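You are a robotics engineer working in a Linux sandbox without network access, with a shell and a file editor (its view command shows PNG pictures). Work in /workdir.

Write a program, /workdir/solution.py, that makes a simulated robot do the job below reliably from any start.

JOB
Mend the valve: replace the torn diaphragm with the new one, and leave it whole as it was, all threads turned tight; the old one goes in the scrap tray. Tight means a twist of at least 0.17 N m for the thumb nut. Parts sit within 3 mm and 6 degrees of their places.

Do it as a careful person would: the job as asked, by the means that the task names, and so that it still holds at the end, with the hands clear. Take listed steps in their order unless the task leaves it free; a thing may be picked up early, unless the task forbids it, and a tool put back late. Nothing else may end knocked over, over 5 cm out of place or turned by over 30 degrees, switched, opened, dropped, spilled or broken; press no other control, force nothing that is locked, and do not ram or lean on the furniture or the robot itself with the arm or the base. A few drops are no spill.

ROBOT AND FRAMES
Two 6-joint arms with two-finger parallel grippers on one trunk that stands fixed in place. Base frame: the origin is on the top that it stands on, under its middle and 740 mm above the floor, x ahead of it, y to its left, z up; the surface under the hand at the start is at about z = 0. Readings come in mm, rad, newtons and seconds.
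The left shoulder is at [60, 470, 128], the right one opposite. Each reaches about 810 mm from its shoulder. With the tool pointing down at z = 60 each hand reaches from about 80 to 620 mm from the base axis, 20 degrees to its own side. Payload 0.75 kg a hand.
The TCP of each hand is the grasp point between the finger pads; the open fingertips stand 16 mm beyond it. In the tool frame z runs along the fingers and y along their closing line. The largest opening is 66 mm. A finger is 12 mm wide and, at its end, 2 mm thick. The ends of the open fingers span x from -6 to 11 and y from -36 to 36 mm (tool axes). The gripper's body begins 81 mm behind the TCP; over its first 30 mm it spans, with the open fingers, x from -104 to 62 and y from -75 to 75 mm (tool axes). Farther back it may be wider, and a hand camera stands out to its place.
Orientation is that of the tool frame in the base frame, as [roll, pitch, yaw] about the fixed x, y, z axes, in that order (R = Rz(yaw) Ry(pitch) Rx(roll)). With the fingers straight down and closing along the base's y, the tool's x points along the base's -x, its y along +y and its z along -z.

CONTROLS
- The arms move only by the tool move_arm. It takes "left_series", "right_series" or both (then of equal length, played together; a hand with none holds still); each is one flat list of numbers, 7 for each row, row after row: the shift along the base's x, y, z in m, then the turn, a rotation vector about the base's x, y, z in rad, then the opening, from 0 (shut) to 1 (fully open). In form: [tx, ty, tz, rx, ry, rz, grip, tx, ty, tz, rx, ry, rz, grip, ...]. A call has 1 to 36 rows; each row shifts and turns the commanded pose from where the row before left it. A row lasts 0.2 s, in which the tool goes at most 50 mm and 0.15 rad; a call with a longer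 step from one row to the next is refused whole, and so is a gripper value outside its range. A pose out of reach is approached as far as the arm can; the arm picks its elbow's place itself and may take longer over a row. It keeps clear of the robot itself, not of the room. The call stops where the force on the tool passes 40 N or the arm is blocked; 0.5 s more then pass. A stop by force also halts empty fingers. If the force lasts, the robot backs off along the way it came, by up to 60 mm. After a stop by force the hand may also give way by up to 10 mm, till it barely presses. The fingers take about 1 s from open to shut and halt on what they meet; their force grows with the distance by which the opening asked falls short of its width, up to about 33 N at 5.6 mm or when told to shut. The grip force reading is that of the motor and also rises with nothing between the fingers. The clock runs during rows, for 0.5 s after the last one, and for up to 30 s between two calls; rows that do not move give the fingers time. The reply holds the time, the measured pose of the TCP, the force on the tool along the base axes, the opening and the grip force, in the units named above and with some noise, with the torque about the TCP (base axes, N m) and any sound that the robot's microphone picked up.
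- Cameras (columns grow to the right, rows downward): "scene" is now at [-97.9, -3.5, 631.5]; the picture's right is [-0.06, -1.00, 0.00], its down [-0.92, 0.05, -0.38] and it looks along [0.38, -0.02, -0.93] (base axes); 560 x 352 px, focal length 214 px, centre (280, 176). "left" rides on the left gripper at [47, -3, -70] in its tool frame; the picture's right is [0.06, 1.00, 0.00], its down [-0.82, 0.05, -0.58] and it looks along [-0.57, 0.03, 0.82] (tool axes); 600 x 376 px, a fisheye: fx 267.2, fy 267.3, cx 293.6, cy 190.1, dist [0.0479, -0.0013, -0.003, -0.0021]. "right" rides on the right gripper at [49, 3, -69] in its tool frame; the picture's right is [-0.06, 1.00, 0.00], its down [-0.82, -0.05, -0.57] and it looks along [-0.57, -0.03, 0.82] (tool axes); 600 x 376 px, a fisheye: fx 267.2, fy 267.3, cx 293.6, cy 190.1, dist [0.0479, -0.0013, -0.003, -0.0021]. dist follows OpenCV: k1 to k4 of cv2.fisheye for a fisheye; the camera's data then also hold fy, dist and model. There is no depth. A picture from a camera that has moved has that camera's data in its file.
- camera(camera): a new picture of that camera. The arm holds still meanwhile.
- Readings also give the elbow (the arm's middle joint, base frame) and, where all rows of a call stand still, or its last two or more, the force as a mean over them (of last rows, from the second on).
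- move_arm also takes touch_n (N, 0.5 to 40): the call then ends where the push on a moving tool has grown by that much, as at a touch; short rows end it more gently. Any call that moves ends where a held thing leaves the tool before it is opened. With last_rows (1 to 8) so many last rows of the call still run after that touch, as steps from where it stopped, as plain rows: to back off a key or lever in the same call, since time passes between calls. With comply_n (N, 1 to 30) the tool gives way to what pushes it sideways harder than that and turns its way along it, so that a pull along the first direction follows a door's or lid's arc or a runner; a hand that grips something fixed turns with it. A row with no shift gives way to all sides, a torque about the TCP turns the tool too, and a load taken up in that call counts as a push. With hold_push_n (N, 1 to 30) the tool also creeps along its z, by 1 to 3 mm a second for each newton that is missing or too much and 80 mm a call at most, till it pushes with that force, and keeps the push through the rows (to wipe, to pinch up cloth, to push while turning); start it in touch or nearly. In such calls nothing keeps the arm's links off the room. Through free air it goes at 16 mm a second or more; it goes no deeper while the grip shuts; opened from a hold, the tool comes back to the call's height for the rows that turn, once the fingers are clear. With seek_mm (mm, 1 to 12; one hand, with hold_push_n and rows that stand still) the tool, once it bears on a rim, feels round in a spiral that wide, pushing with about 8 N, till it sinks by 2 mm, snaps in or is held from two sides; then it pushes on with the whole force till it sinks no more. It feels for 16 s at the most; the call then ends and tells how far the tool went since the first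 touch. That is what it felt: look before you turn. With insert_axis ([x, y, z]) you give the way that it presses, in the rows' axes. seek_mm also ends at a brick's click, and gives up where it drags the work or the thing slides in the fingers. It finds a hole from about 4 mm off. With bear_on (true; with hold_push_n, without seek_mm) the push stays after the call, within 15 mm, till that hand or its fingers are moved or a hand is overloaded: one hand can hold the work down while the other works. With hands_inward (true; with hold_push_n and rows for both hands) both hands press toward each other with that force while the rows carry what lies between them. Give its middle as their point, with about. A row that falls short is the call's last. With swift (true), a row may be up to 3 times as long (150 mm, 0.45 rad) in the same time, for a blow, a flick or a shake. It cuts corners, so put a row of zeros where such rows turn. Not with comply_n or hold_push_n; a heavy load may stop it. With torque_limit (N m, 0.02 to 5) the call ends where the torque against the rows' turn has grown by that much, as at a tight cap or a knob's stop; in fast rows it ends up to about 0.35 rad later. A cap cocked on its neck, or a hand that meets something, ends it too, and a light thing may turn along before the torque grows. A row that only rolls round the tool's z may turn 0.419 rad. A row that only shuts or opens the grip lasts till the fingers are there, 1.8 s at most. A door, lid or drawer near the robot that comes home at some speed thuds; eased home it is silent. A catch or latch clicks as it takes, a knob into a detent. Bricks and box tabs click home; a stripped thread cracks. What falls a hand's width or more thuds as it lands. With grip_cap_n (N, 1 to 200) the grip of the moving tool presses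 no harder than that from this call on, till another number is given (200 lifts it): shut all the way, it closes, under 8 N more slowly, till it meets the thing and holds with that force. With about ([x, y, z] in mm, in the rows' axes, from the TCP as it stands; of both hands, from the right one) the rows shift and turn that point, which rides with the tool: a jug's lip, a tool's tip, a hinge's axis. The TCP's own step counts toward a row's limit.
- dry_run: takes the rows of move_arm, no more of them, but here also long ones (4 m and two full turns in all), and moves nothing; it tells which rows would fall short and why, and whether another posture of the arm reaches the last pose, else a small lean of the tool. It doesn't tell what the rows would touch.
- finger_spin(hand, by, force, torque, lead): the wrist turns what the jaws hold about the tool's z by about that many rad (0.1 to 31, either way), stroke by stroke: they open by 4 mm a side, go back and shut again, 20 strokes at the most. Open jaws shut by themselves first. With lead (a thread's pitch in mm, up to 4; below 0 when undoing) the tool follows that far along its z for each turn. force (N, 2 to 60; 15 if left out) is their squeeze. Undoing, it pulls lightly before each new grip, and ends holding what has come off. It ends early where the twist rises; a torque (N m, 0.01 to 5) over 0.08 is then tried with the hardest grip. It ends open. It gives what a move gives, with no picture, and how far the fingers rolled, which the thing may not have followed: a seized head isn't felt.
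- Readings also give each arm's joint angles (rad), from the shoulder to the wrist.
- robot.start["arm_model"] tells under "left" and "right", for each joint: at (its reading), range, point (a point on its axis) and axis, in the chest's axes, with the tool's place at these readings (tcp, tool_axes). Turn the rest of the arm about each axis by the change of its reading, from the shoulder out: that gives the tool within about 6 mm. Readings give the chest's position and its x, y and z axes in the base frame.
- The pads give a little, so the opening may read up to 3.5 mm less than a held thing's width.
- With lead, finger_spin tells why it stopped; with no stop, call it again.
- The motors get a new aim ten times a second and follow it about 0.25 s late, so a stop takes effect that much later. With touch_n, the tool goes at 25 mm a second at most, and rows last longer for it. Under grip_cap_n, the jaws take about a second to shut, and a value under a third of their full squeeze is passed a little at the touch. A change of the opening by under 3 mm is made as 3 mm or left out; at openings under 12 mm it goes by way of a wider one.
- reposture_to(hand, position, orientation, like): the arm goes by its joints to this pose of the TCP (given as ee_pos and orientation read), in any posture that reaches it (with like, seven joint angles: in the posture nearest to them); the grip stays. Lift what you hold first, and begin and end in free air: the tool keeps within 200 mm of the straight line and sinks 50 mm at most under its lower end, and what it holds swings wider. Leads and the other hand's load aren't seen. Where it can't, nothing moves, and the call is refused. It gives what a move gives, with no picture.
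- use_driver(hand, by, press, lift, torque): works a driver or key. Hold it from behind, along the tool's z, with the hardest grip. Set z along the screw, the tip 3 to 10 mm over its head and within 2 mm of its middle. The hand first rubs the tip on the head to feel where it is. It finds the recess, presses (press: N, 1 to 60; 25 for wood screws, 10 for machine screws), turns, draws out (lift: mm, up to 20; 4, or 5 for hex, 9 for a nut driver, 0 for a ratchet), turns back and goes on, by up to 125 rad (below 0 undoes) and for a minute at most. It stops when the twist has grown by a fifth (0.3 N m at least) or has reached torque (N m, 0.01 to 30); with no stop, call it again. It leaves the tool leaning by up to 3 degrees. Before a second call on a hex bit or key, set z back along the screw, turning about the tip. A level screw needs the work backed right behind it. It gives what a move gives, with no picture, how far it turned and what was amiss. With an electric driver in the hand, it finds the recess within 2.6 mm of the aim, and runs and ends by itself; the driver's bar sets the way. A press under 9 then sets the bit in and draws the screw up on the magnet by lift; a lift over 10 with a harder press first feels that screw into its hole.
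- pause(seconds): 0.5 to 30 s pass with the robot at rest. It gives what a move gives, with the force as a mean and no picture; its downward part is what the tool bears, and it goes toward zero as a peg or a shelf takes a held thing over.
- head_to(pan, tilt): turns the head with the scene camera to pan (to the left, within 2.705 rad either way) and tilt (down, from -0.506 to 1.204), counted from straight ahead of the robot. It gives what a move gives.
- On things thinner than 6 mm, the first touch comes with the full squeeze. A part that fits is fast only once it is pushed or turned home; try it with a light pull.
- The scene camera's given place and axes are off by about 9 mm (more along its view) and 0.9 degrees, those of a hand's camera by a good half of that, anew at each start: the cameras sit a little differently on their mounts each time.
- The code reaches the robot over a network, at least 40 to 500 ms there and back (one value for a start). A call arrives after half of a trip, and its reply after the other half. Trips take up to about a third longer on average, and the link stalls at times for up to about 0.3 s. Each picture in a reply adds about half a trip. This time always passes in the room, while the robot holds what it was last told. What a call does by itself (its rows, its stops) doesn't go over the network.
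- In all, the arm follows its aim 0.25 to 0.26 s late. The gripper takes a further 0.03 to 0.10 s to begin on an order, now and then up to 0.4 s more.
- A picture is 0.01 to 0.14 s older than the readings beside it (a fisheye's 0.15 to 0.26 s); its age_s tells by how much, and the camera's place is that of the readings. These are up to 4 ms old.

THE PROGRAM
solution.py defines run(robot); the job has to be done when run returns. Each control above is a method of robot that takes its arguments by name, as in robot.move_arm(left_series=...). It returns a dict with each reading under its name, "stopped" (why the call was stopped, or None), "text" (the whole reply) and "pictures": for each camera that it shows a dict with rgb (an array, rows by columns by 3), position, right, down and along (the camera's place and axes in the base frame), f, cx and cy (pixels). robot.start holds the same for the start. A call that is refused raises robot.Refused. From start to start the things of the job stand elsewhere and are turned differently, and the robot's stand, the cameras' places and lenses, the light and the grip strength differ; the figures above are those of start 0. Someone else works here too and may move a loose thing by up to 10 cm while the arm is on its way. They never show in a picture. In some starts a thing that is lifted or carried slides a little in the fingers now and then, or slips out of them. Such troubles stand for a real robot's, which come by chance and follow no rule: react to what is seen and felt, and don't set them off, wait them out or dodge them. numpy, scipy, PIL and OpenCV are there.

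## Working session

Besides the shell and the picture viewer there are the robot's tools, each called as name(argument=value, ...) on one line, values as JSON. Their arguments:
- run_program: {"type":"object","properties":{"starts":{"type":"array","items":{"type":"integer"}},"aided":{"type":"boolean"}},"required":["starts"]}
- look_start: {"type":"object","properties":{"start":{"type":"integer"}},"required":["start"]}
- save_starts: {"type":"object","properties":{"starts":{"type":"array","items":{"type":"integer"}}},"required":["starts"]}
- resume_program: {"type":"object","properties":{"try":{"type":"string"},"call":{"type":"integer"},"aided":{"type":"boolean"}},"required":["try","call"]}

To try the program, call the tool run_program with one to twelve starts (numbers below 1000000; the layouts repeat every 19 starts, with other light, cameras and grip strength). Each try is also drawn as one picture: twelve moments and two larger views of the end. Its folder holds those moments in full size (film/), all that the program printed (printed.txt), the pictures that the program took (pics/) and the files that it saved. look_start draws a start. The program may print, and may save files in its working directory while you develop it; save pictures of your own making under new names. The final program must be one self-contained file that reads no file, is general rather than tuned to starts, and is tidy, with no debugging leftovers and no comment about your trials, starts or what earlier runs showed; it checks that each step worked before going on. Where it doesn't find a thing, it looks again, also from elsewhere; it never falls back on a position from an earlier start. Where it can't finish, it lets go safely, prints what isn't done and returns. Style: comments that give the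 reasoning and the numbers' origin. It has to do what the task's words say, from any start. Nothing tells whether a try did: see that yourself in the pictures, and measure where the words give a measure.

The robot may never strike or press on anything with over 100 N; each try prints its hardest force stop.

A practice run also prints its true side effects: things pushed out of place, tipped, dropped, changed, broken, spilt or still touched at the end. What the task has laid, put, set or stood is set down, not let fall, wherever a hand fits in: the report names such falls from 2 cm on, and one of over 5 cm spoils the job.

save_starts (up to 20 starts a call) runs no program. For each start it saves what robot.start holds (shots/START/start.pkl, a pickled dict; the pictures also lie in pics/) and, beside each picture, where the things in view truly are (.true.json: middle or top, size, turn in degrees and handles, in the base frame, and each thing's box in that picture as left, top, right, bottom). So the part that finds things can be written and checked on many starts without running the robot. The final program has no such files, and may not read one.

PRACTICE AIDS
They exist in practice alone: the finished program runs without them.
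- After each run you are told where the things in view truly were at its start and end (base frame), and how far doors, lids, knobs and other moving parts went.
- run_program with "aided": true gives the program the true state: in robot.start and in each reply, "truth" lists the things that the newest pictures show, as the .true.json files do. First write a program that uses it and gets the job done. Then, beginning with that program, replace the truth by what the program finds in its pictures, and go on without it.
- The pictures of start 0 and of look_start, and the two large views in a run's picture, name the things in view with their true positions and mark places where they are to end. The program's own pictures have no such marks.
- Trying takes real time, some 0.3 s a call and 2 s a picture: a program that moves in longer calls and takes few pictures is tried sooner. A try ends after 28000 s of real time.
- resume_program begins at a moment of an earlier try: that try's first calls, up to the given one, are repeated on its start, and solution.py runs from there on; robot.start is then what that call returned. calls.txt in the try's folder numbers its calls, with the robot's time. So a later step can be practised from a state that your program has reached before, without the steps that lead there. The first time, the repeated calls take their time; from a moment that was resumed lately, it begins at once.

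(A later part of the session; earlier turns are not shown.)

```bash
cd /workdir/dev && ls && wc -l src/*.py && cat build.sh && cat src/10_geom.py src/20_vision.py
```

```text
base0.py
build.sh
dbg.py
ed.py
fit1.py
fit2.py
fit3.py
fit4.py
kin.py
lib.py
mont.py
mv.py
plot1.py
res.py
resume.py
slips.py
src
src_v1
src_v2
st.py
t1.py
t10.py
t11.py
t12.py
t13.py
t14.py
t2.py
t3.py
t4.py
t5.py
t6.py
t7.py
t8.py
t9.py
tr.sh
vis0.py
x0.py
x1.py
x2.py
x3.py
  123 src/10_geom.py
  252 src/20_vision.py
  240 src/30_shapes.py
  236 src/40_arm.py
  321 src/50_bench.py
  173 src/60_handling.py
  328 src/70_job.py
 1673 total
#!/bin/bash
# build.sh extra-files... : development build of solution.py
cd /workdir/dev; cat src/*.py dbg.py "$@" > ../solution.py; python3 -m py_compile ../solution.py; rm -rf ../__pycache__
import contextlib
import functools
import itertools

import cv2
import numpy as np
from scipy.ndimage import gaussian_filter1d
from scipy.optimize import least_squares
from scipy.spatial import ConvexHull
from scipy.spatial.transform import Rotation


class Trouble(Exception):
    """A step did not work."""


# ------------------------------------------------------------------ poses
# A pose is a 4 x 4 matrix in mm; a twist is a shift followed by a rotation vector.

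DEG = np.pi / 180
inv = np.linalg.inv
norm = np.linalg.norm


def pose(shift=(0, 0, 0), turn=(0, 0, 0)):
    m = np.eye(4)
    m[:3, :3] = cv2.Rodrigues(np.array(turn, float))[0]
    m[:3, 3] = shift
    return m


def frame(origin, axes):
    return pose(origin, Rotation.from_matrix(axes).as_rotvec())


def turn_of(m):
    return Rotation.from_matrix(m[:3, :3]).as_rotvec()


def between(a, b):
    """The twist, in the parent's axes and about a's origin, that takes pose a to pose b."""
    return np.r_[b[:3, 3] - a[:3, 3], turn_of(b[:3, :3] @ a[:3, :3].T)]


def moved(m, twist):
    out = pose(turn=twist[3:]) @ m
    out[:3, 3] = m[:3, 3] + twist[:3]
    return out


def raised(m, by):
    return pose((0, 0, by)) @ m


def at_height(m, z):
    return raised(m, z - m[2, 3])


def apply(m, points):
    return np.asarray(points, float) @ m[:3, :3].T + m[:3, 3]


def upright(x, y, z=0.0, yaw=0.0):
    return pose((x, y, z), (0, 0, yaw))


def yaw_of(m):
    """The heading, taken from the y axis so that it serves parts and the tool alike."""
    return np.arctan2(-m[0, 1], m[1, 1])


def tilt_of(m):
    return np.arccos(np.clip(m[2, 2], -1, 1))


def wrap(angle, period=2 * np.pi):
    return (angle + period / 2) % period - period / 2


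def tipped(yaw, tilt):
    return upright(0, 0, 0, yaw) @ pose(turn=(0, tilt, 0))


def pointing_down(point, yaw, lean=0.0):
    """The tool pose whose camera looks toward yaw; lean swings the fingertips that way."""
    return pose(point) @ tipped(yaw, np.pi - lean)


class Solid:
    """A convex body, for telling what hides what and what would bump into what."""

    def __init__(self, corners):
        self.corners = np.array(corners, float)
        self.planes = np.unique(ConvexHull(self.corners).equations.round(5), axis=0)

    def entry(self, eye, points, margin=0.0):
        """How far (0 to 1) along each line from eye to a point the body is met; inf if not."""
        start = self.planes[:, :3] @ eye + self.planes[:, 3] - margin
        slope = (points - eye) @ self.planes[:, :3].T + 1e-9
        cross = -start / slope
        enter = np.where(slope < 0, cross, 0).max(1)
        leave = np.where(slope > 0, cross, 1).min(1)
        return np.where(enter < leave, enter, np.inf)

    def gap(self, corners):
        """The widest gap between one of the faces and a body with these corners; negative if there is none."""
        return (corners @ self.planes[:, :3].T + self.planes[:, 3]).min(0).max()


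def corners_of(shape, place):
    return apply(place, np.vstack([solid.corners for solid in shape.solids]))


def drum(radius, foot, top, x=0.0, y=0.0):
    angles = np.arange(16) * np.pi / 8
    return Solid([(x + radius * np.cos(a), y + radius * np.sin(a), z)
                  for a in angles for z in (foot, top)])


def block(xs, ys, zs):
    return Solid(list(itertools.product(xs, ys, zs)))


# ----------------------------------------------------------------- seeing

YELLOW, GREEN, BLUE, RED, WOOD, PAPER, LIGHT, STRIPED, BROWN = range(9)


def ramp(value, low, high):
    return np.clip((value - low) / (high - low), 0, 1)


class View:
    """A picture, its lens, and the pose that its camera is believed to have."""

    def __init__(self, data):
        self.pose = frame(data["position"], np.array([data["right"], data["down"], data["along"]]).T)
        self.focal = np.array([data["f"], data.get("fy", data["f"])])
        self.centre = np.array([data["cx"], data["cy"]])
        self.dist = data.get("dist")
        self.size = np.array(data["rgb"].shape[1::-1])
        self.fingers, self.hiding = [], []  # (pose in the camera's frame, solid) of what is in the way

        # The grey bench fills much of every picture, so it is the white balance: it becomes 1, 1, 1.
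        rgb = data["rgb"].astype(np.float32)
        sample = cv2.blur(rgb, (5, 5))[::4, ::4].reshape(-1, 3) + 1
        if self.dist is not None:
            sample = sample[:len(sample) // 2]
        grey = sample[(sample.min(1) > 0.7 * sample.max(1))
                      & (sample.mean(1) > 0.5 * np.percentile(sample.mean(1), 90))]
        rgb /= np.median(grey if len(grey) else sample, axis=0)

        # Plain colour differences place an edge without bias ...
        r, g, b = cv2.split(rgb)
        self.shades = [r + 0.3 * g - 1.3 * b, 2 * g - 1.3 * r - 0.7 * b, b - r, (r - g) / (r + 0.1), r - b,
                       np.maximum(r, 0.7), (r + g + b) / 3]
        # ... and ratios, which shadows leave alone, tell what a pixel belongs to (0 to 1). Yellowness
        # and redness are 0.40 and 0.13 on brass, 0.25 and 0.22 on wood, 0.09 and 0.05 on the paper.
        r, g, b = cv2.split(cv2.GaussianBlur(rgb, (0, 0), 0.8))
        most = np.maximum(np.maximum(r, g), b) + 0.1
        yellowness, redness = (np.minimum(r, g) - b) / most, (r - np.maximum(g, b)) / most
        brass = ramp(yellowness - abs(redness), 0.1, 0.2)
        self.classes = [brass,
                        ramp((g - np.maximum(r, b)) / most, 0.06, 0.18),
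                        ramp((b - np.maximum(r, g)) / most, 0.15, 0.3),
                        ramp(redness, 0.3, 0.45),
                        ramp(np.minimum(yellowness, redness), 0.07, 0.12) * (1 - brass),
                        ramp((r - b) / most, 0.04, 0.08) * ramp(redness, 0.14, 0.1) * ramp(r, 0.95, 1.1),
                        ramp((r + g + b) / 3, 0.25, 0.8)]
        # Bright steel is as grey as the bench. Its narrow streaks tell it, where a plain edge has none.
        light, disc = (r + g + b) / 3, cv2.getStructuringElement(cv2.MORPH_ELLIPSE, (9, 9))
        streaks = cv2.morphologyEx(light, cv2.MORPH_CLOSE, disc) - cv2.morphologyEx(light, cv2.MORPH_OPEN, disc)
        steel = ramp(streaks - np.median(streaks), 0.04, 0.12) * (1 - np.max(self.classes[:WOOD], axis=0))
        # Old rubber has the hue of wood, and has to stand out against the red tray as well.
        self.shades += [steel, 4 * np.clip(np.minimum(yellowness, redness), 0, 0.2)]
        self.classes += [steel, self.classes[WOOD]]
        self.bare = (abs(r - b) + abs(r - g) < 0.2 * most) & (g > 0.5) & (self.classes[PAPER] < 0.5)

    def bend(self, angle):
        return np.polyval(np.r_[self.dist[::-1], 1], angle ** 2)

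    def project(self, points):
        """Points in the camera's frame to pixels."""
        if self.dist is None:
            return points[..., :2] / np.maximum(points[..., 2:], 1) * self.focal + self.centre
        radius = np.hypot(points[..., :1], points[..., 1:2]) + 1e-9
        angle = np.arctan2(radius, points[..., 2:])
        return points[..., :2] / radius * angle * self.bend(np.minimum(angle, 1.3)) * self.focal + self.centre

    def pixels(self, points):
        return self.project(apply(inv(self.pose), points))

    def on_level(self, pixels, z):
        """Where the rays through these pixels meet the height z."""
        flat = (np.asarray(pixels, float) - self.centre) / self.focal
        radius = norm(flat, axis=-1, keepdims=True) + 1e-9
        angle = np.arctan(radius)
        if self.dist is not None:
            for _ in range(6):
                angle = radius / self.bend(angle)
        rays = np.concatenate([flat / radius * np.sin(angle), np.cos(angle)], -1) @ self.pose[:3, :3].T
        return self.pose[:3, 3] + rays * (z - self.pose[2, 3]) / np.minimum(rays[..., 2:], -0.01)

    def inside(self, pixels, border=4):
        within = ((pixels > border) & (pixels < self.size - 1 - border)).all(-1)
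        if self.dist is not None:  # the fisheye's circle ends 1.17 focal lengths out
            within &= norm((pixels - self.centre) / self.focal, axis=-1) < 1.12
        return within

    def clear(self, points):
        """Which points of the camera's frame lie in the picture and not behind the hand or its load."""
        seen = self.inside(self.project(points))
        for place, solid in self.hiding:
            back = inv(place)
            seen &= np.isinf(solid.entry(back[:3, 3], apply(back, points), 1.0))
        return seen

    def blobs(self, colour, least):
        """The pixels of each patch of this colour, largest first."""
        count, labels, stats, _ = cv2.connectedComponentsWithStats((self.classes[colour] > 0.5).astype(np.uint8))
        order = sorted(range(1, count), key=lambda i: -stats[i, cv2.CC_STAT_AREA])
        return [np.argwhere(labels == i)[:, ::-1] for i in order if stats[i, cv2.CC_STAT_AREA] >= least]


def sample(layers, colours, pixels):
    """For each edge point (row), the layer of its colour at several pixels (columns)."""
    out = np.zeros(pixels.shape[:2], np.float32)
    for colour in np.unique(colours):
        rows = colours == colour
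        out[rows] = cv2.remap(layers[int(colour)], pixels[rows].astype(np.float32), None,
                              cv2.INTER_LINEAR, borderMode=cv2.BORDER_REPLICATE)
    return out


# An outline is an array with one row for each edge point: its place, the edge's direction,
# the direction in which its colour fades, and that colour.

def ring(eye, centre, radius, colour, side="all", fades=1, count=36):
    """A level circle; side picks the part that faces the eye (front; near, if squarely) or faces away."""
    angles = np.arange(count) * 2 * np.pi / count
    out = np.c_[np.cos(angles), np.sin(angles), np.zeros(count)]
    points = centre + radius * out
    facing = ((eye - points) * out).sum(1) / norm(eye - points, axis=1)
    keep = {"all": facing < 2, "near": facing > 0.25, "front": facing > 0, "far": facing < 0}[side]
    return np.c_[points, np.cross((0, 0, 1), out), fades * out, np.full(count, colour)][keep]


def line(a, b, fades, colour, count):
    a, b = np.array(a, float), np.array(b, float)
    points = a + (b - a) * (np.arange(count)[:, None] + 0.5) / count
    return np.c_[points, np.tile(np.r_[(b - a) / norm(b - a), fades, colour], (count, 1))]


def flanks(eye, x, y, radius, foot, top, colour, fades=1, count=5):
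    """The two sides of an upright cylinder's silhouette."""
    away = np.hypot(eye[0] - x, eye[1] - y)
    if away < 1.3 * radius:
        return np.zeros((0, 10))
    rows = []
    for way in (1, -1):
        angle = np.arctan2(eye[1] - y, eye[0] - x) + way * np.arccos(radius / away)
        out = np.array([np.cos(angle), np.sin(angle), 0])
        rows.append(line((x, y, foot) + radius * out, (x, y, top) + radius * out, fades * out, colour, count))
    return np.vstack(rows)


def silhouette(eye, radius, foot, top, colour, count=36):
    """The border of an upright cylinder, from wherever it is seen."""
    return np.vstack([ring(eye, (0, 0, top), radius, colour, "far" if eye[2] > top else "front", count=count),
                      ring(eye, (0, 0, foot), radius, colour, "far" if eye[2] < foot else "front", count=count),
                      flanks(eye, 0, 0, radius, foot, top, colour, count=int((top - foot) / 3))])


def visible_outline(view, shape, place):
    """The outline points of a shape at this place (base frame) that the view can see."""
    to_camera = inv(view.pose) @ place
    eye = inv(to_camera)[:3, 3]
    outline = shape.outline(eye)
    seen = view.clear(apply(to_camera, outline[:, :3]))
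    for solid in shape.solids:  # shrunk a little, or a body would hide its own edges
        seen &= np.isinf(solid.entry(eye, outline[:, :3], -0.4))
    return outline[seen]


def in_picture(view, outline, to_camera):
    """The outline's pixels, and its normals in the picture, pointing where the colour fades."""
    pixels, ahead, aside = (view.project(apply(to_camera, outline[:, :3] + 0.1 * step))
                            for step in (0, outline[:, 3:6], outline[:, 6:9]))
    normals = (ahead - pixels)[:, ::-1] * (1, -1)
    normals /= norm(normals, axis=1, keepdims=True) + 1e-12
    return pixels, normals * np.sign((normals * (aside - pixels)).sum(1, keepdims=True))


def find_edges(view, outline, to_camera, reach):
    """For each outline point, the steepest fade of its colour within reach pixels along the normal."""
    pixels, normals = in_picture(view, outline, to_camera)
    steps = np.arange(-reach - 1.5, reach + 1.6, 0.5)
    profile = sample(view.shades, outline[:, 9], pixels[:, None] + normals[:, None] * steps[:, None])
    fade = -2 * gaussian_filter1d(profile, 1.4, axis=1, order=1, mode="nearest")
    best = fade[:, 3:-3].argmax(1) + 3
    before, peak, after = (fade[np.arange(len(best)), best + k] for k in (-1, 0, 1))
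    found = (peak >= before) & (peak >= after) & (peak > 0.05)  # the grain makes up to 0.04 a pixel
    offset = steps[best] + 0.25 * (before - after) / np.minimum(before - 2 * peak + after, -1e-6)
    return found, (pixels + normals * offset[:, None])[found], normals[found]


def contrast(view, outline, pixels, normals, width):
    """How well the colours change across the outline (-1 to 1), for each column of trial pixels."""
    step = width * normals[:, None]
    return (sample(view.classes, outline[:, 9], pixels - step)
            - sample(view.classes, outline[:, 9], pixels + step)).mean(0)


def search(view, shape, guess, reach, yaws=(0.0,)):
    """Slide a shape over the level at which it is guessed; give the place where its colours fit best."""
    steps = np.linspace(-reach, reach, 2 * min(12, int(reach)) + 1)
    shifts = np.array([(x, y, 0) for x in steps for y in steps])
    best, best_score = guess, 0.0
    for yaw in yaws:
        place = moved(guess, np.r_[0, 0, 0, 0, 0, yaw])
        outline = visible_outline(view, shape, place)
        if len(outline) < 8:
            continue
        _, normals = in_picture(view, outline, inv(view.pose) @ place)
        trials = view.pixels(apply(place, outline[:, :3])[:, None] + shifts)
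        score = contrast(view, outline, trials, normals, 2) + contrast(view, outline, trials, normals, 5)
        if score.max() > best_score:
            best, best_score = pose(shifts[score.argmax()]) @ place, score.max()
    return best


def refine(sightings, twist, spread, reach):
    """Robust Gauss-Newton steps that lay outlines on the edges found near them.

    sightings holds (view, outline, twist -> pose in the camera's frame); spread is how far each
    entry of the twist is expected to lie from zero. Gives the twist and the share of points that fit.
    """
    edges = [find_edges(view, outline, to_camera(twist), reach) for view, outline, to_camera in sightings]

    def misfit(t):
        return np.concatenate([((view.project(apply(to_camera(t), outline[found, :3])) - pixels) * normals).sum(1)
                               for (view, outline, to_camera), (found, pixels, normals) in zip(sightings, edges)])

    error = misfit(twist)
    slopes = np.array([(misfit(twist + 1e-3 * step) - error) * 1e3 for step in np.diag(spread)]).T
    step = np.zeros(len(twist))
    for scale in np.geomspace(reach / 2, max(0.35, reach / 6), 6):
        # Neighbouring edge points err together, so each counts as if good to 0.7 pixel only.
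        weighted = slopes.T / (1 + ((error + slopes @ step) / scale) ** 2) / max(0.7, scale) ** 2
        step = -np.linalg.solve(weighted @ slopes + np.eye(len(twist)), weighted @ error + twist / spread)
    twist = twist + step * spread
    view, outline, to_camera = sightings[0]
    rough = 1.0 if outline[0, 9] == STRIPED else 0.45  # mm by which a coil, or a knurl, departs from its outline
    tolerance = max(0.9, rough * view.focal[0] / norm(to_camera(twist)[:3, 3]))
    return twist, (abs(misfit(twist)) < tolerance).sum() / sum(len(outline) for _, outline, _ in sightings)


def fit(views, shape, guess, spread, reaches=(6, 4, 3, 2)):
    """The place of a shape near the guess, and the share of its visible outline that is found there."""
    spread = np.array(spread, float)
    twist, share = np.zeros(6), 0.0
    for reach in reaches:
        sightings = [(view, visible_outline(view, shape, moved(guess, twist)),
                      lambda t, back=inv(view.pose): back @ moved(guess, t)) for view in views]
        sightings = [sighting for sighting in sightings if len(sighting[1]) >= 12]
        if not sightings:
            return guess, 0.0
        twist, share = refine(sightings, twist, spread, reach)
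    return moved(guess, twist), share


def best_first(fits):
    return sorted(fits, key=lambda place_and_share: -place_and_share[1])
```

```bash
cd /workdir/dev && cat src/30_shapes.py src/40_arm.py
```

```text
# ----------------------------------------------------------------- shapes
# Sizes in mm, measured by fitting these outlines to hand camera pictures from several sides.

STUDS = [(42.0, 42.0), (-42.0, -42.0), (42.0, -42.0), (-42.0, 42.0)]  # crosswise, as a flange is done up
BODY_TOP = 70.0
NUT_SEAT = 78.0
STUD_TOP = 91.0
TIPS = 16.0  # the fingertips stand this far beyond the TCP
WIDEST = 66.0
SIDES = np.array([(1, 0, 0), (0, 1, 0), (-1, 0, 0), (0, -1, 0)])


def finger_outline(opening):
    """Three straight edges of each finger in the tool frame: its end, its far side and its back."""
    rows = []
    for way in (1, -1):
        def at(x, out, z):
            return x, way * (opening / 2 + out), z
        rows += [line(at(6.5, 0.07, 16.2), at(-0.5, -0.04, 15.9), (0, way, 0), LIGHT, 8),
                 line(at(-2.0, 0.15, 13.9), at(-23.0, 6.1, -44.5), (0, way, 0), LIGHT, 24),
                 line(at(9.0, 3.3, 13.15), at(15.3, 16.7, -17.65), (-1, -way, 0), LIGHT, 20)]
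    return np.vstack(rows)


@functools.lru_cache(maxsize=None)
def finger_solids(opening):
    blade = [(-1.3, 0, 16), (8.3, 0, 16), (-1.3, 2, 16), (8.4, 2, 16), (-28, 7.5, -58), (35, 7.5, -58),
             (-10, 21, -27), (17, 21, -27), (-28, 34, -58), (30, 34, -58)]
    knuckle = list(itertools.product((15, 34), (6, 36), (-62, -36)))
    return [Solid([(x, way * (opening / 2 + out), z) for x, out, z in corners])
            for way in (1, -1) for corners in (blade, knuckle)]


def square(eye, half, foot, top, colour, fades=1, corner=6):
    """The silhouette of a square slab: the lower edge of the sides that show, else the upper one."""
    rows = []
    if eye[2] < foot:
        foot, top = top, foot
    for out in SIDES:
        middle = half * out + (0, 0, foot if eye @ out > half else top)
        along = (half - corner) * np.cross(out, (0, 0, 1))
        rows.append(line(middle - along, middle + along, fades * out, colour, 20))
    return np.vstack(rows)


# A shape's origin is the middle of its foot. period is the turn after which it looks the same (0 if
# it is round), and middle the height about which its colour lies. The pads take it grip_height above
# its foot, where it has this width.

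class Nut:
    name, colour, period, middle = "thumb nut", YELLOW, 0, 10.0
    radius, height, grip_height, width = 12.4, 15.0, 10.0, 23.0
    solids = [drum(radius, 5, height), drum(7, 0, 5)]

    @staticmethod
    def outline(eye):
        face, back, hole = (15, 5, 15) if eye[2] > 10 else (5, 15, 0)
        rows = [ring(eye, (0, 0, face), 12.4, YELLOW), ring(eye, (0, 0, back), 12.4, YELLOW, "near", count=24)]
        steepness = abs(eye[2] - 10) / norm(eye[:2])
        if steepness > 0.4:
            rows.append(ring(eye, (0, 0, hole), 3.0, YELLOW, fades=-1, count=14))
        if steepness < 1:  # the collar shows, but only where the head is not behind it
            collar = silhouette(eye, 7, 0, 5, YELLOW, 24)
            rows += [flanks(eye, 0, 0, 12.4, 5, 15, YELLOW, count=4),
                     collar[np.isinf(Nut.solids[0].entry(eye, 2 * collar[:, :3] - eye, 0.5))]]
        return np.vstack(rows)


class Bonnet:
    name, colour, period, middle = "bonnet", GREEN, 90 * DEG, 8.0
    radius, height, grip_height, width = 76.0, 72.0, 50.0, 29.5
    solids = [block((-54, 54), (-54, 54), (0, 8)), drum(24, 8, 34), drum(15, 34, height)]

    @staticmethod
    def outline(eye):
        return np.vstack([square(eye, 54, 0.3, 7.8, GREEN), ring(eye, (0, 0, 45.4), 15, YELLOW, "near"),
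                          ring(eye, (0, 0, 60.4), 15, YELLOW, "near", -1)])


class Spring:
    name, colour, period, middle = "spring", STRIPED, 0, 13.0
    radius, height, grip_height, width = 11.0, 26.0, 14.0, 20.0
    solids = [drum(10.7, 0.5, 25.5)]

    @staticmethod
    def outline(eye):
        return silhouette(eye, 10.7, 0.8, 25.2, STRIPED)


class NewDiaphragm:
    name, colour, period, middle = "new diaphragm", BLUE, 0, 3.0
    radius, height, grip_height, width = 29.0, 24.0, 13.0, 14.0
    solids = [drum(radius, 0, 6), drum(7, 6, height)]

    @classmethod
    def outline(cls, eye):
        face, back = (6, 2) if eye[2] > 3 else (0, 4)
        return np.vstack([ring(eye, (0, 0, face), 28.65, cls.colour, "far", count=60),
                          ring(eye, (0, 0, back), 28.65, cls.colour, "front", count=60),
                          ring(eye, (0, 0, 6), 7, cls.colour, "front", -1, 24),
                          ring(eye, (0, 0, 24), 7, LIGHT, "far", count=24)])


class TornDiaphragm(NewDiaphragm):
    name, colour = "torn diaphragm", BROWN


class Tray:
    name, colour, period = "scrap tray", RED, 90 * DEG
    radius, height, floor = 85.0, 22.0, 4.0
    solids = [Solid(apply(upright(0, 0, 0, k * period), block((54, 60), (-60, 60), (0, 22)).corners))
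              for k, period in enumerate([period] * 4)]

    @staticmethod
    def outline(eye):
        return square(eye, 59.8, 0, 22, RED, corner=12)


class Leaflet:
    """An A3 sheet on an easel; its origin is the middle of the sheet's foot, and it leans toward x."""

    name, colour = "leaflet", PAPER
    solids = [Solid([(x, y, z) for x, z in ((0, 0), (135, 265), (193, 0)) for y in (-210, 210)])]
    sheet = [(135 * k, y, 265 * k) for k in np.linspace(0.03, 0.4, 6) for y in range(-200, 201, 20)]

    @staticmethod
    def outline(eye):
        return np.vstack([line((0, -205, 0), (0, 205, 0), (-1, 0, 0), PAPER, 40)]
                         + [line((0, 210 * way, 0), (68, 210 * way, 133), (0, way, 0), PAPER, 20) for way in (1, -1)])


class Body:
    """The valve's body, its pipes (along y) and the board that they are screwed to."""

    pipes = block((-28, 28), (-134, 134), (11, 62))
    solids = [block((-54, 54), (-54, 54), (58, BODY_TOP)), pipes, block((-50, 50), (-130, 130), (0, 11)),
              *(drum(2.9, BODY_TOP, STUD_TOP, x, y) for x, y in STUDS)]

    @staticmethod
    def outline(eye):
        rows = [square(eye, 54, 57.8, 69.7, LIGHT, -1)]
        for out in SIDES:
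            middle, along = (50, 130, 0) * out, (45, 120, 0) * np.cross(out, (0, 0, 1))
            # Where the board's side shows, its upper and lower edge can't be told apart.
            if (eye - middle) @ out < 8:
                rows.append(line(middle - along + (0, 0, 11), middle + along + (0, 0, 11), out, WOOD, 24))
        for x, y in STUDS:
            rows += [flanks(eye, x, y, 2.9, 72, 85, LIGHT, count=8),
                     ring(eye, (x, y, STUD_TOP), 2.2, LIGHT, "far", count=16),
                     ring(eye, (x, y, BODY_TOP), 2.9, LIGHT, "near", count=16)]
        return np.vstack(rows)


class Stand:
    """The robot's own fixed parts: the arms' feet, and the camera's mast, which leans back."""

    solids = [drum(110, 0, 80, 60, 470), drum(110, 0, 80, 60, -470), drum(45, 0, 130),
              Solid([(x + dx, y, z) for x, z in ((0, 130), (-150, 500)) for dx in (-25, 25) for y in (-25, 25)])]


class Assembly:
    """Several shapes, each at its place in a common frame."""

    def __init__(self, members):
        self.members = members
        self.solids = [Solid(apply(place, solid.corners)) for shape, place in members for solid in shape.solids]

    def outline(self, eye):
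        rows = []
        for shape, place in self.members:
            own = shape.outline(apply(inv(place), eye))
            turn = place[:3, :3].T
            rows.append(np.c_[apply(place, own[:, :3]), own[:, 3:6] @ turn, own[:, 6:9] @ turn, own[:, 9]])
        return np.vstack(rows)


class Valve(Assembly):
    name, colour, period, radius = "valve", GREEN, 180 * DEG, 76.0

    def __init__(self):
        super().__init__([(Body, np.eye(4)), (Bonnet, upright(0, 0, BODY_TOP))]
                         + [(Nut, upright(x, y, NUT_SEAT)) for x, y in STUDS])


def sightings(view, shape, level, spread=(10, 10, 3, 0.005, 0.005, 0.1)):
    """Every place where the shape stands on the bench, with its share of fitting edges, best first.

    level is about the height at which its colour shows. The leaflet's drawings have the same colours,
    but not the size and the perspective that the real things would have there.
    """
    found = []
    for blob in view.blobs(shape.colour, 10)[:12]:
        middle = view.on_level(blob.mean(0), level)
        if norm(middle) < 700:
            yaws = np.arange(0, shape.period + DEG, 6 * DEG)
            guess = search(view, shape, upright(*middle[:2]), min(24, shape.radius), yaws)
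            found.append(fit([view], shape, guess, spread, (8, 6, 4, 3, 2)))
    return best_first(found)


def leaflet_sightings(view):
    """The same for the leaflet: any straight border of paper may be its foot, from either corner on."""
    found = []
    for border in cv2.findContours((view.classes[PAPER] > 0.5).astype(np.uint8), cv2.RETR_LIST,
                                   cv2.CHAIN_APPROX_SIMPLE)[-2]:
        corners = view.on_level(cv2.approxPolyDP(border, 2, True)[:, 0], 0)
        for a, b in zip(corners, np.roll(corners, 1, 0)):
            if 70 < norm(b - a) < 480 and norm(a) < 750:
                yaw = np.arctan2(a[0] - b[0], b[1] - a[1])
                for end, way in ((a, 1), (b, -1)):
                    guess = upright(*end, yaw) @ pose((0, 210 * way, 0))
                    place, share = fit([view], Leaflet, guess, (30, 30, 10, 0.02, 0.02, 0.1), (10, 8, 6, 4, 3))
                    share *= view.inside(view.pixels(apply(place, Leaflet.outline(None)[:, :3]))).mean()
                    sheet = view.pixels(apply(place, Leaflet.sheet))
                    paper = sample(view.classes, np.array([PAPER]), sheet[None])[0] * view.inside(sheet)
                    found.append((place, share * min(1, paper.mean() / 0.6)))  # drawings cover the rest
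    return best_first(found)


def best_of(found, least_share):
    return found[0][0] if found and found[0][1] > least_share else None


def mount_from_fingers(shots, given):
    """The camera's true pose in the tool frame, from pictures of the fingers at known openings."""
    steps = np.arange(-16, 16.1, 2)
    shifts = np.array(list(itertools.product(steps, repeat=3)))
    score = 0
    for opening, view in shots:
        outline = finger_outline(opening)
        _, normals = in_picture(view, outline, inv(given))
        trials = view.project(apply(inv(given), outline[:, None, :3] - shifts))
        score = score + contrast(view, outline, trials, normals, 3) + contrast(view, outline, trials, normals, 6)
    twist = np.r_[shifts[score.argmax()], 0, 0, 0]
    sightings = [(view, finger_outline(opening), lambda t: inv(moved(given, t))) for opening, view in shots]
    for reach in (8, 5, 3, 2):
        twist, share = refine(sightings, twist, np.array([5, 5, 5, 0.01, 0.01, 0.01]), reach)
    return moved(given, twist), share


# -------------------------------------------------------------------- arms

JOINTS = [0, 1, 3, 4, 5, 6]  # the third of the seven readings is a fixed joint
# Friction, from creeping each joint to and fro (rad): how far the command must lead before the
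# joint follows, and how far off it lands once it has broken loose.
SLACK = np.array([3, 10, 6, 4, 5, 3]) * 1e-3
SCATTER = np.array([1, 3, 1.6, 2.5, 2.5, 2]) * 1e-3
STILL = np.zeros(6)
FINE = np.array([0.5, 0.5, 1.2, 0.7 * DEG, 0.7 * DEG, 0.7 * DEG])
WRIST = (0, 0, -200)  # in the tool frame
STRETCH = 588.0  # from shoulder to wrist; at 606 mm the elbow would be straight
MOST_LEAN = 42 * DEG  # at 50 degrees the hand's housing would be down at the fingertips' level
MOST_ROLL = 170 * DEG  # the last joint's stop comes at 175 degrees


class Arm:
    """One arm. Its poses are true ones: the readings plus the errors that its camera has shown."""

    def __init__(self, robot, side):
        self.robot, self.side, self.reading = robot, side, robot.start
        model = robot.start["arm_model"][side]
        chest = frame(robot.start["chest position"], np.array(robot.start["chest axes"]).T)
        self.zero = np.array(model["at"])[JOINTS]
        self.limits = np.array(model["range"])[JOINTS]
        self.points = apply(chest, model["point"])[JOINTS]
        axes = np.array(model["axis"])[JOINTS] @ chest[:3, :3].T
        self.axes = axes / norm(axes, axis=1, keepdims=True)
        self.zero_tool = chest @ frame(model["tcp"], np.array(model["tool_axes"]).T)
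        self.shoulder = self.points[1]
        self.given_mount = inv(self.read_pose()) @ View(robot.start["pictures"][side]).pose
        self.mount = self.given_mount
        self.fixes = []  # (joint readings, true tool pose) from each good look at the valve
        self.joint_error = np.zeros(6)
        self.stand_error = np.zeros(6)
        self.local_error = np.zeros(6)  # what the nearest fix showed beyond these two
        self.opening = WIDEST
        self.load, self.hold = None, None  # the thing in the fingers, and its pose in the tool frame
        self.lead = np.zeros(6)  # where in its slack each joint's command is thought to be
        self.joints = self.zero
        # The robot starts commanded straight down and sags by under a degree from there.
        self.commanded_axis = np.array([0.0, 0.0, -1.0])
        self.note(robot.start)

    def read(self, name):
        return np.array(self.reading[f"{self.side}_{name}"], float)

    @property
    def width(self):
        return float(self.read("width"))

    def read_pose(self):
        return pose(self.read("ee_pos"), Rotation.from_euler("xyz", self.read("orientation")).as_rotvec())

    def note(self, reply):
        self.reading = reply
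        self.joints = self.solve(self.read_pose(), self.read("joint angles")[JOINTS])
        axis = self.read_pose()[:3, 2]
        if reply.get("stopped") or norm(axis - self.commanded_axis) > 0.08:  # a stop resets the command
            self.commanded_axis, self.lead = axis, np.zeros(6)
        return reply.get("stopped")

    def chain(self, joints):
        """The tool's pose and the Jacobian at these joint angles."""
        link, axes, points = np.eye(4), [], []
        for axis, point, angle in zip(self.axes, self.points, joints - self.zero):
            axes.append(link[:3, :3] @ axis)
            points.append(apply(link, point))
            link = link @ pose(point, axis * angle) @ pose(-point)
        tool = link @ self.zero_tool
        return tool, np.c_[np.cross(axes, tool[:3, 3] - points), axes].T

    def solve(self, target, joints):
        """The joint angles near these that give the pose, or come closest to it."""
        weight = np.array([1, 1, 1, 200, 200, 200])
        for _ in range(40):
            tool, jacobian = self.chain(joints)
            error, jacobian = between(tool, target) * weight, jacobian * weight[:, None]
            if norm(error) < 0.01:
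                break
            step = np.linalg.solve(jacobian.T @ jacobian + 20 * np.eye(6), jacobian.T @ error)
            joints = joints + step / max(1, abs(step).max() / 0.4)
        return joints

    def modelled(self, joints):
        return moved(self.chain(joints + self.joint_error)[0], self.stand_error)

    @property
    def tool(self):
        return moved(self.modelled(self.joints), self.local_error)

    def learn(self, true_tool):
        """Fit an offset of each joint and a shift of the stand to all the fixes so far."""
        self.fixes = [fix for fix in self.fixes if norm(fix[0] - self.joints) > 0.1] + [(self.joints, true_tool)]
        expected = np.array([0.03, 0.02, 0.02, 0.05, 0.05, 0.05, 15, 15, 5])
        noise = np.array([0.7, 0.7, 0.7, 0.005, 0.005, 0.005])
        for _ in range(2):
            errors = np.r_[self.joint_error, self.stand_error[:3]]
            slopes = [np.c_[self.chain(joints + self.joint_error)[1], np.eye(6, 3)] / noise[:, None]
                      for joints, _ in self.fixes]
            misfits = [between(self.modelled(joints), tool) / noise for joints, tool in self.fixes]
            errors += np.linalg.lstsq(np.vstack(slopes + [np.diag(1 / expected)]),
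                                      np.concatenate(misfits + [-errors / expected]), rcond=None)[0]
            self.joint_error, self.stand_error = errors[:6], np.r_[errors[6:], 0, 0, 0]
        self.recall(self.joints)

    def recall(self, joints):
        if self.fixes:
            joints, tool = min(self.fixes, key=lambda fix: norm((fix[0] - joints) * (3, 3, 3, 1, 1, 1)))
            self.local_error = between(self.modelled(joints), tool)

    def bearing(self, point):
        return np.arctan2(point[1] - self.shoulder[1], point[0] - self.shoulder[0])

    def heading(self, tool):
        """The tool's yaw, counted so that it is continuous over the wrist's range."""
        bearing = self.bearing(apply(tool, WRIST))
        return bearing + wrap(yaw_of(tool) - bearing)

    def posture(self, target):
        """The joint readings at which the tool would truly be at the target."""
        bearing = self.bearing(apply(target, WRIST))
        waist = self.zero[0] + self.axes[0, 2] * wrap(bearing - self.bearing(apply(self.zero_tool, WRIST)))
        roll = -np.sign(self.axes[5] @ self.zero_tool[:3, 2]) * (self.heading(target) - bearing)
        target = moved(target, -self.stand_error - self.local_error)
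        return self.solve(target, np.array([waist, 0.3, 1.3, 0, 1.4, roll])) - self.joint_error

    def within_reach(self, target):
        """The pose, drawn in toward the shoulder as far as the arm's length needs."""
        arm = apply(target, WRIST) - self.shoulder - self.stand_error[:3]
        excess = 1 - np.sqrt(max(STRETCH ** 2 - arm[2] ** 2, 0)) / norm(arm[:2])
        return pose(-max(excess, 0) * arm * (1, 1, 0)) @ target

    def reaches(self, target):
        arm = apply(target, WRIST) - self.shoulder - self.stand_error[:3]
        if norm(arm) > STRETCH or norm(arm[:2]) < 170 or np.pi - tilt_of(target) > MOST_LEAN + 2 * DEG:
            return False
        joints = self.posture(target)  # a straight wrist would make the forearm whirl round
        return joints[4] > 0.35 and (abs(joints - self.limits.mean(1)) < np.ptp(self.limits, 1) / 2 - 0.2).all()

    def path(self, start, end, pace):
        """Poses along a straight line, pace mm and at most the allowed 0.15 rad apart."""
        spin = self.heading(end) - self.heading(start)
        way = between(moved(start, np.r_[0, 0, 0, 0, 0, spin]), end)
        count = int(max(norm(way[:3]) / pace, (abs(spin) + norm(way[3:])) / 0.145)) + 1
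        own_tilt = end[:3, :3].T @ way[3:]
        return [moved(start, np.r_[way[:3], 0, 0, spin] * k) @ pose(turn=own_tilt * k)
                for k in np.linspace(0, 1, count + 1)]

    def play(self, twists, **options):
        """One move_arm call with a row for each twist; gives the reason if it was stopped."""
        for twist in twists:
            self.commanded_axis = apply(pose(turn=twist[3:]), self.commanded_axis)
        rows = [np.r_[twist[:3] / 1000, twist[3:], self.opening / WIDEST] for twist in twists]
        stopped = self.note(self.robot.move_arm(**{f"{self.side}_series": np.concatenate(rows).tolist()}, **options))
        if self.load:
            self.load.place = self.tool @ self.hold
            if self.width < 3 or "left the tool" in (stopped or ""):
                thing, self.load = self.load, None
                thing.lose()
                raise Trouble(f"the {thing.shape.name} slipped out of the fingers")
        return stopped

    def grip(self, opening):
        self.opening = opening
        self.play([STILL] * 2)
        return self.width

    def roll(self, angle, step=0.41, **options):
        """Let the fingers get to their opening, then turn the last joint alone, anticlockwise seen from above."""
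        count, before = int(abs(angle) / step) + 1, self.read_pose()
        stopped = self.play([STILL] + [np.r_[0, 0, 0, -self.commanded_axis * angle / count]] * count, **options)
        if self.opening and not stopped:  # a free hand that wobbles shows how far off the axis was
            wobble, chord = complex(*(self.read_pose() - before)[:2, 2]), 1 - np.exp(-1j * angle)
            off = wobble * chord.conjugate() / (abs(chord) ** 2 + 0.5)
            self.commanded_axis = self.commanded_axis + (off.real, off.imag, 0)
            self.commanded_axis /= norm(self.commanded_axis)
        return stopped

    def shift(self, change, pace):
        """Move the command by these joint angles, along a straight line, pace mm a row."""
        path = self.path(self.chain(self.joints)[0], self.chain(self.joints + change)[0], pace)
        twists = [between(a, b) for a, b in zip(path, path[1:])] + [STILL]  # pictures are 0.26 s old
        self.lead = np.clip(self.lead + change, -SLACK, SLACK)
        return any(self.play(twists[first:first + 36]) for first in range(0, len(twists), 36))

    def past_slack(self, change, chosen):
        return change + 0.7 * (np.sign(change) * SLACK - self.lead) * chosen

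    def go(self, target, pace=30):
        change = self.posture(target) - self.joints
        if self.shift(self.past_slack(change, abs(change) > SLACK), pace):
            raise Trouble(f"the {self.side} arm was stopped: {self.reading['stopped']}")

    def settle(self, target, tolerance=FINE, tries=12):
        """Nudge the tool onto the target, moving only those joints that help more than they scatter."""
        for attempt in range(tries + 1):
            error = between(self.tool, target) / tolerance
            if abs(error).max() < 1 or attempt == tries:
                break
            jacobian = self.chain(self.joints)[1] / tolerance[:, None]
            plans = []
            for chosen in np.array(list(itertools.product((False, True), repeat=6))[1:]):
                change = np.zeros(6)
                change[chosen] = np.linalg.lstsq(jacobian[:, chosen], error, rcond=None)[0]
                cost = ((error - jacobian @ change) ** 2).sum() + 0.5 * ((jacobian * SCATTER)[:, chosen] ** 2).sum()
                plans.append((cost, self.past_slack(change, chosen)))
            # Free joints show up to 7 N of friction; more means that the hand bears on something.
            if self.shift(min(plans, key=lambda plan: plan[0])[1], 10) or norm(self.read("wrist_force")) > 12:
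                break
        TRACE("settle", attempt, dg(error * tolerance))
        return abs(error).max() < 1

    def lower(self, free, most):
        """Sink by most mm, or till something bears the hand once it has sunk by free mm.

        The shoulder is about level with the work, so turning it alone moves the fingers straight
        down, while the other joints stay stuck where they were settled.
        """
        top, force = self.tool[2, 3], self.read("wrist_force")[2]
        for _ in range(int(most / 2) + 10):
            sunk, push = top - self.tool[2, 3], self.read("wrist_force")[2] - force
            TRACE("  lower", sunk, push, self.tool[:2, 3])
            # Taking up the shoulder's friction reads as about 5 N.
            if sunk > most or push > (9 if sunk > free else 22):
                break
            if self.shift(np.eye(6)[1] * -2 / self.chain(self.joints)[1][2, 1], 10):
                break
        return top - self.tool[2, 3]

    def look(self):
        view = View(self.robot.camera(camera=self.side)["pictures"][self.side])
        view.pose = self.tool @ self.mount
        view.fingers = view.hiding = [(inv(self.mount), solid) for solid in finger_solids(round(self.width))]
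        return view
```

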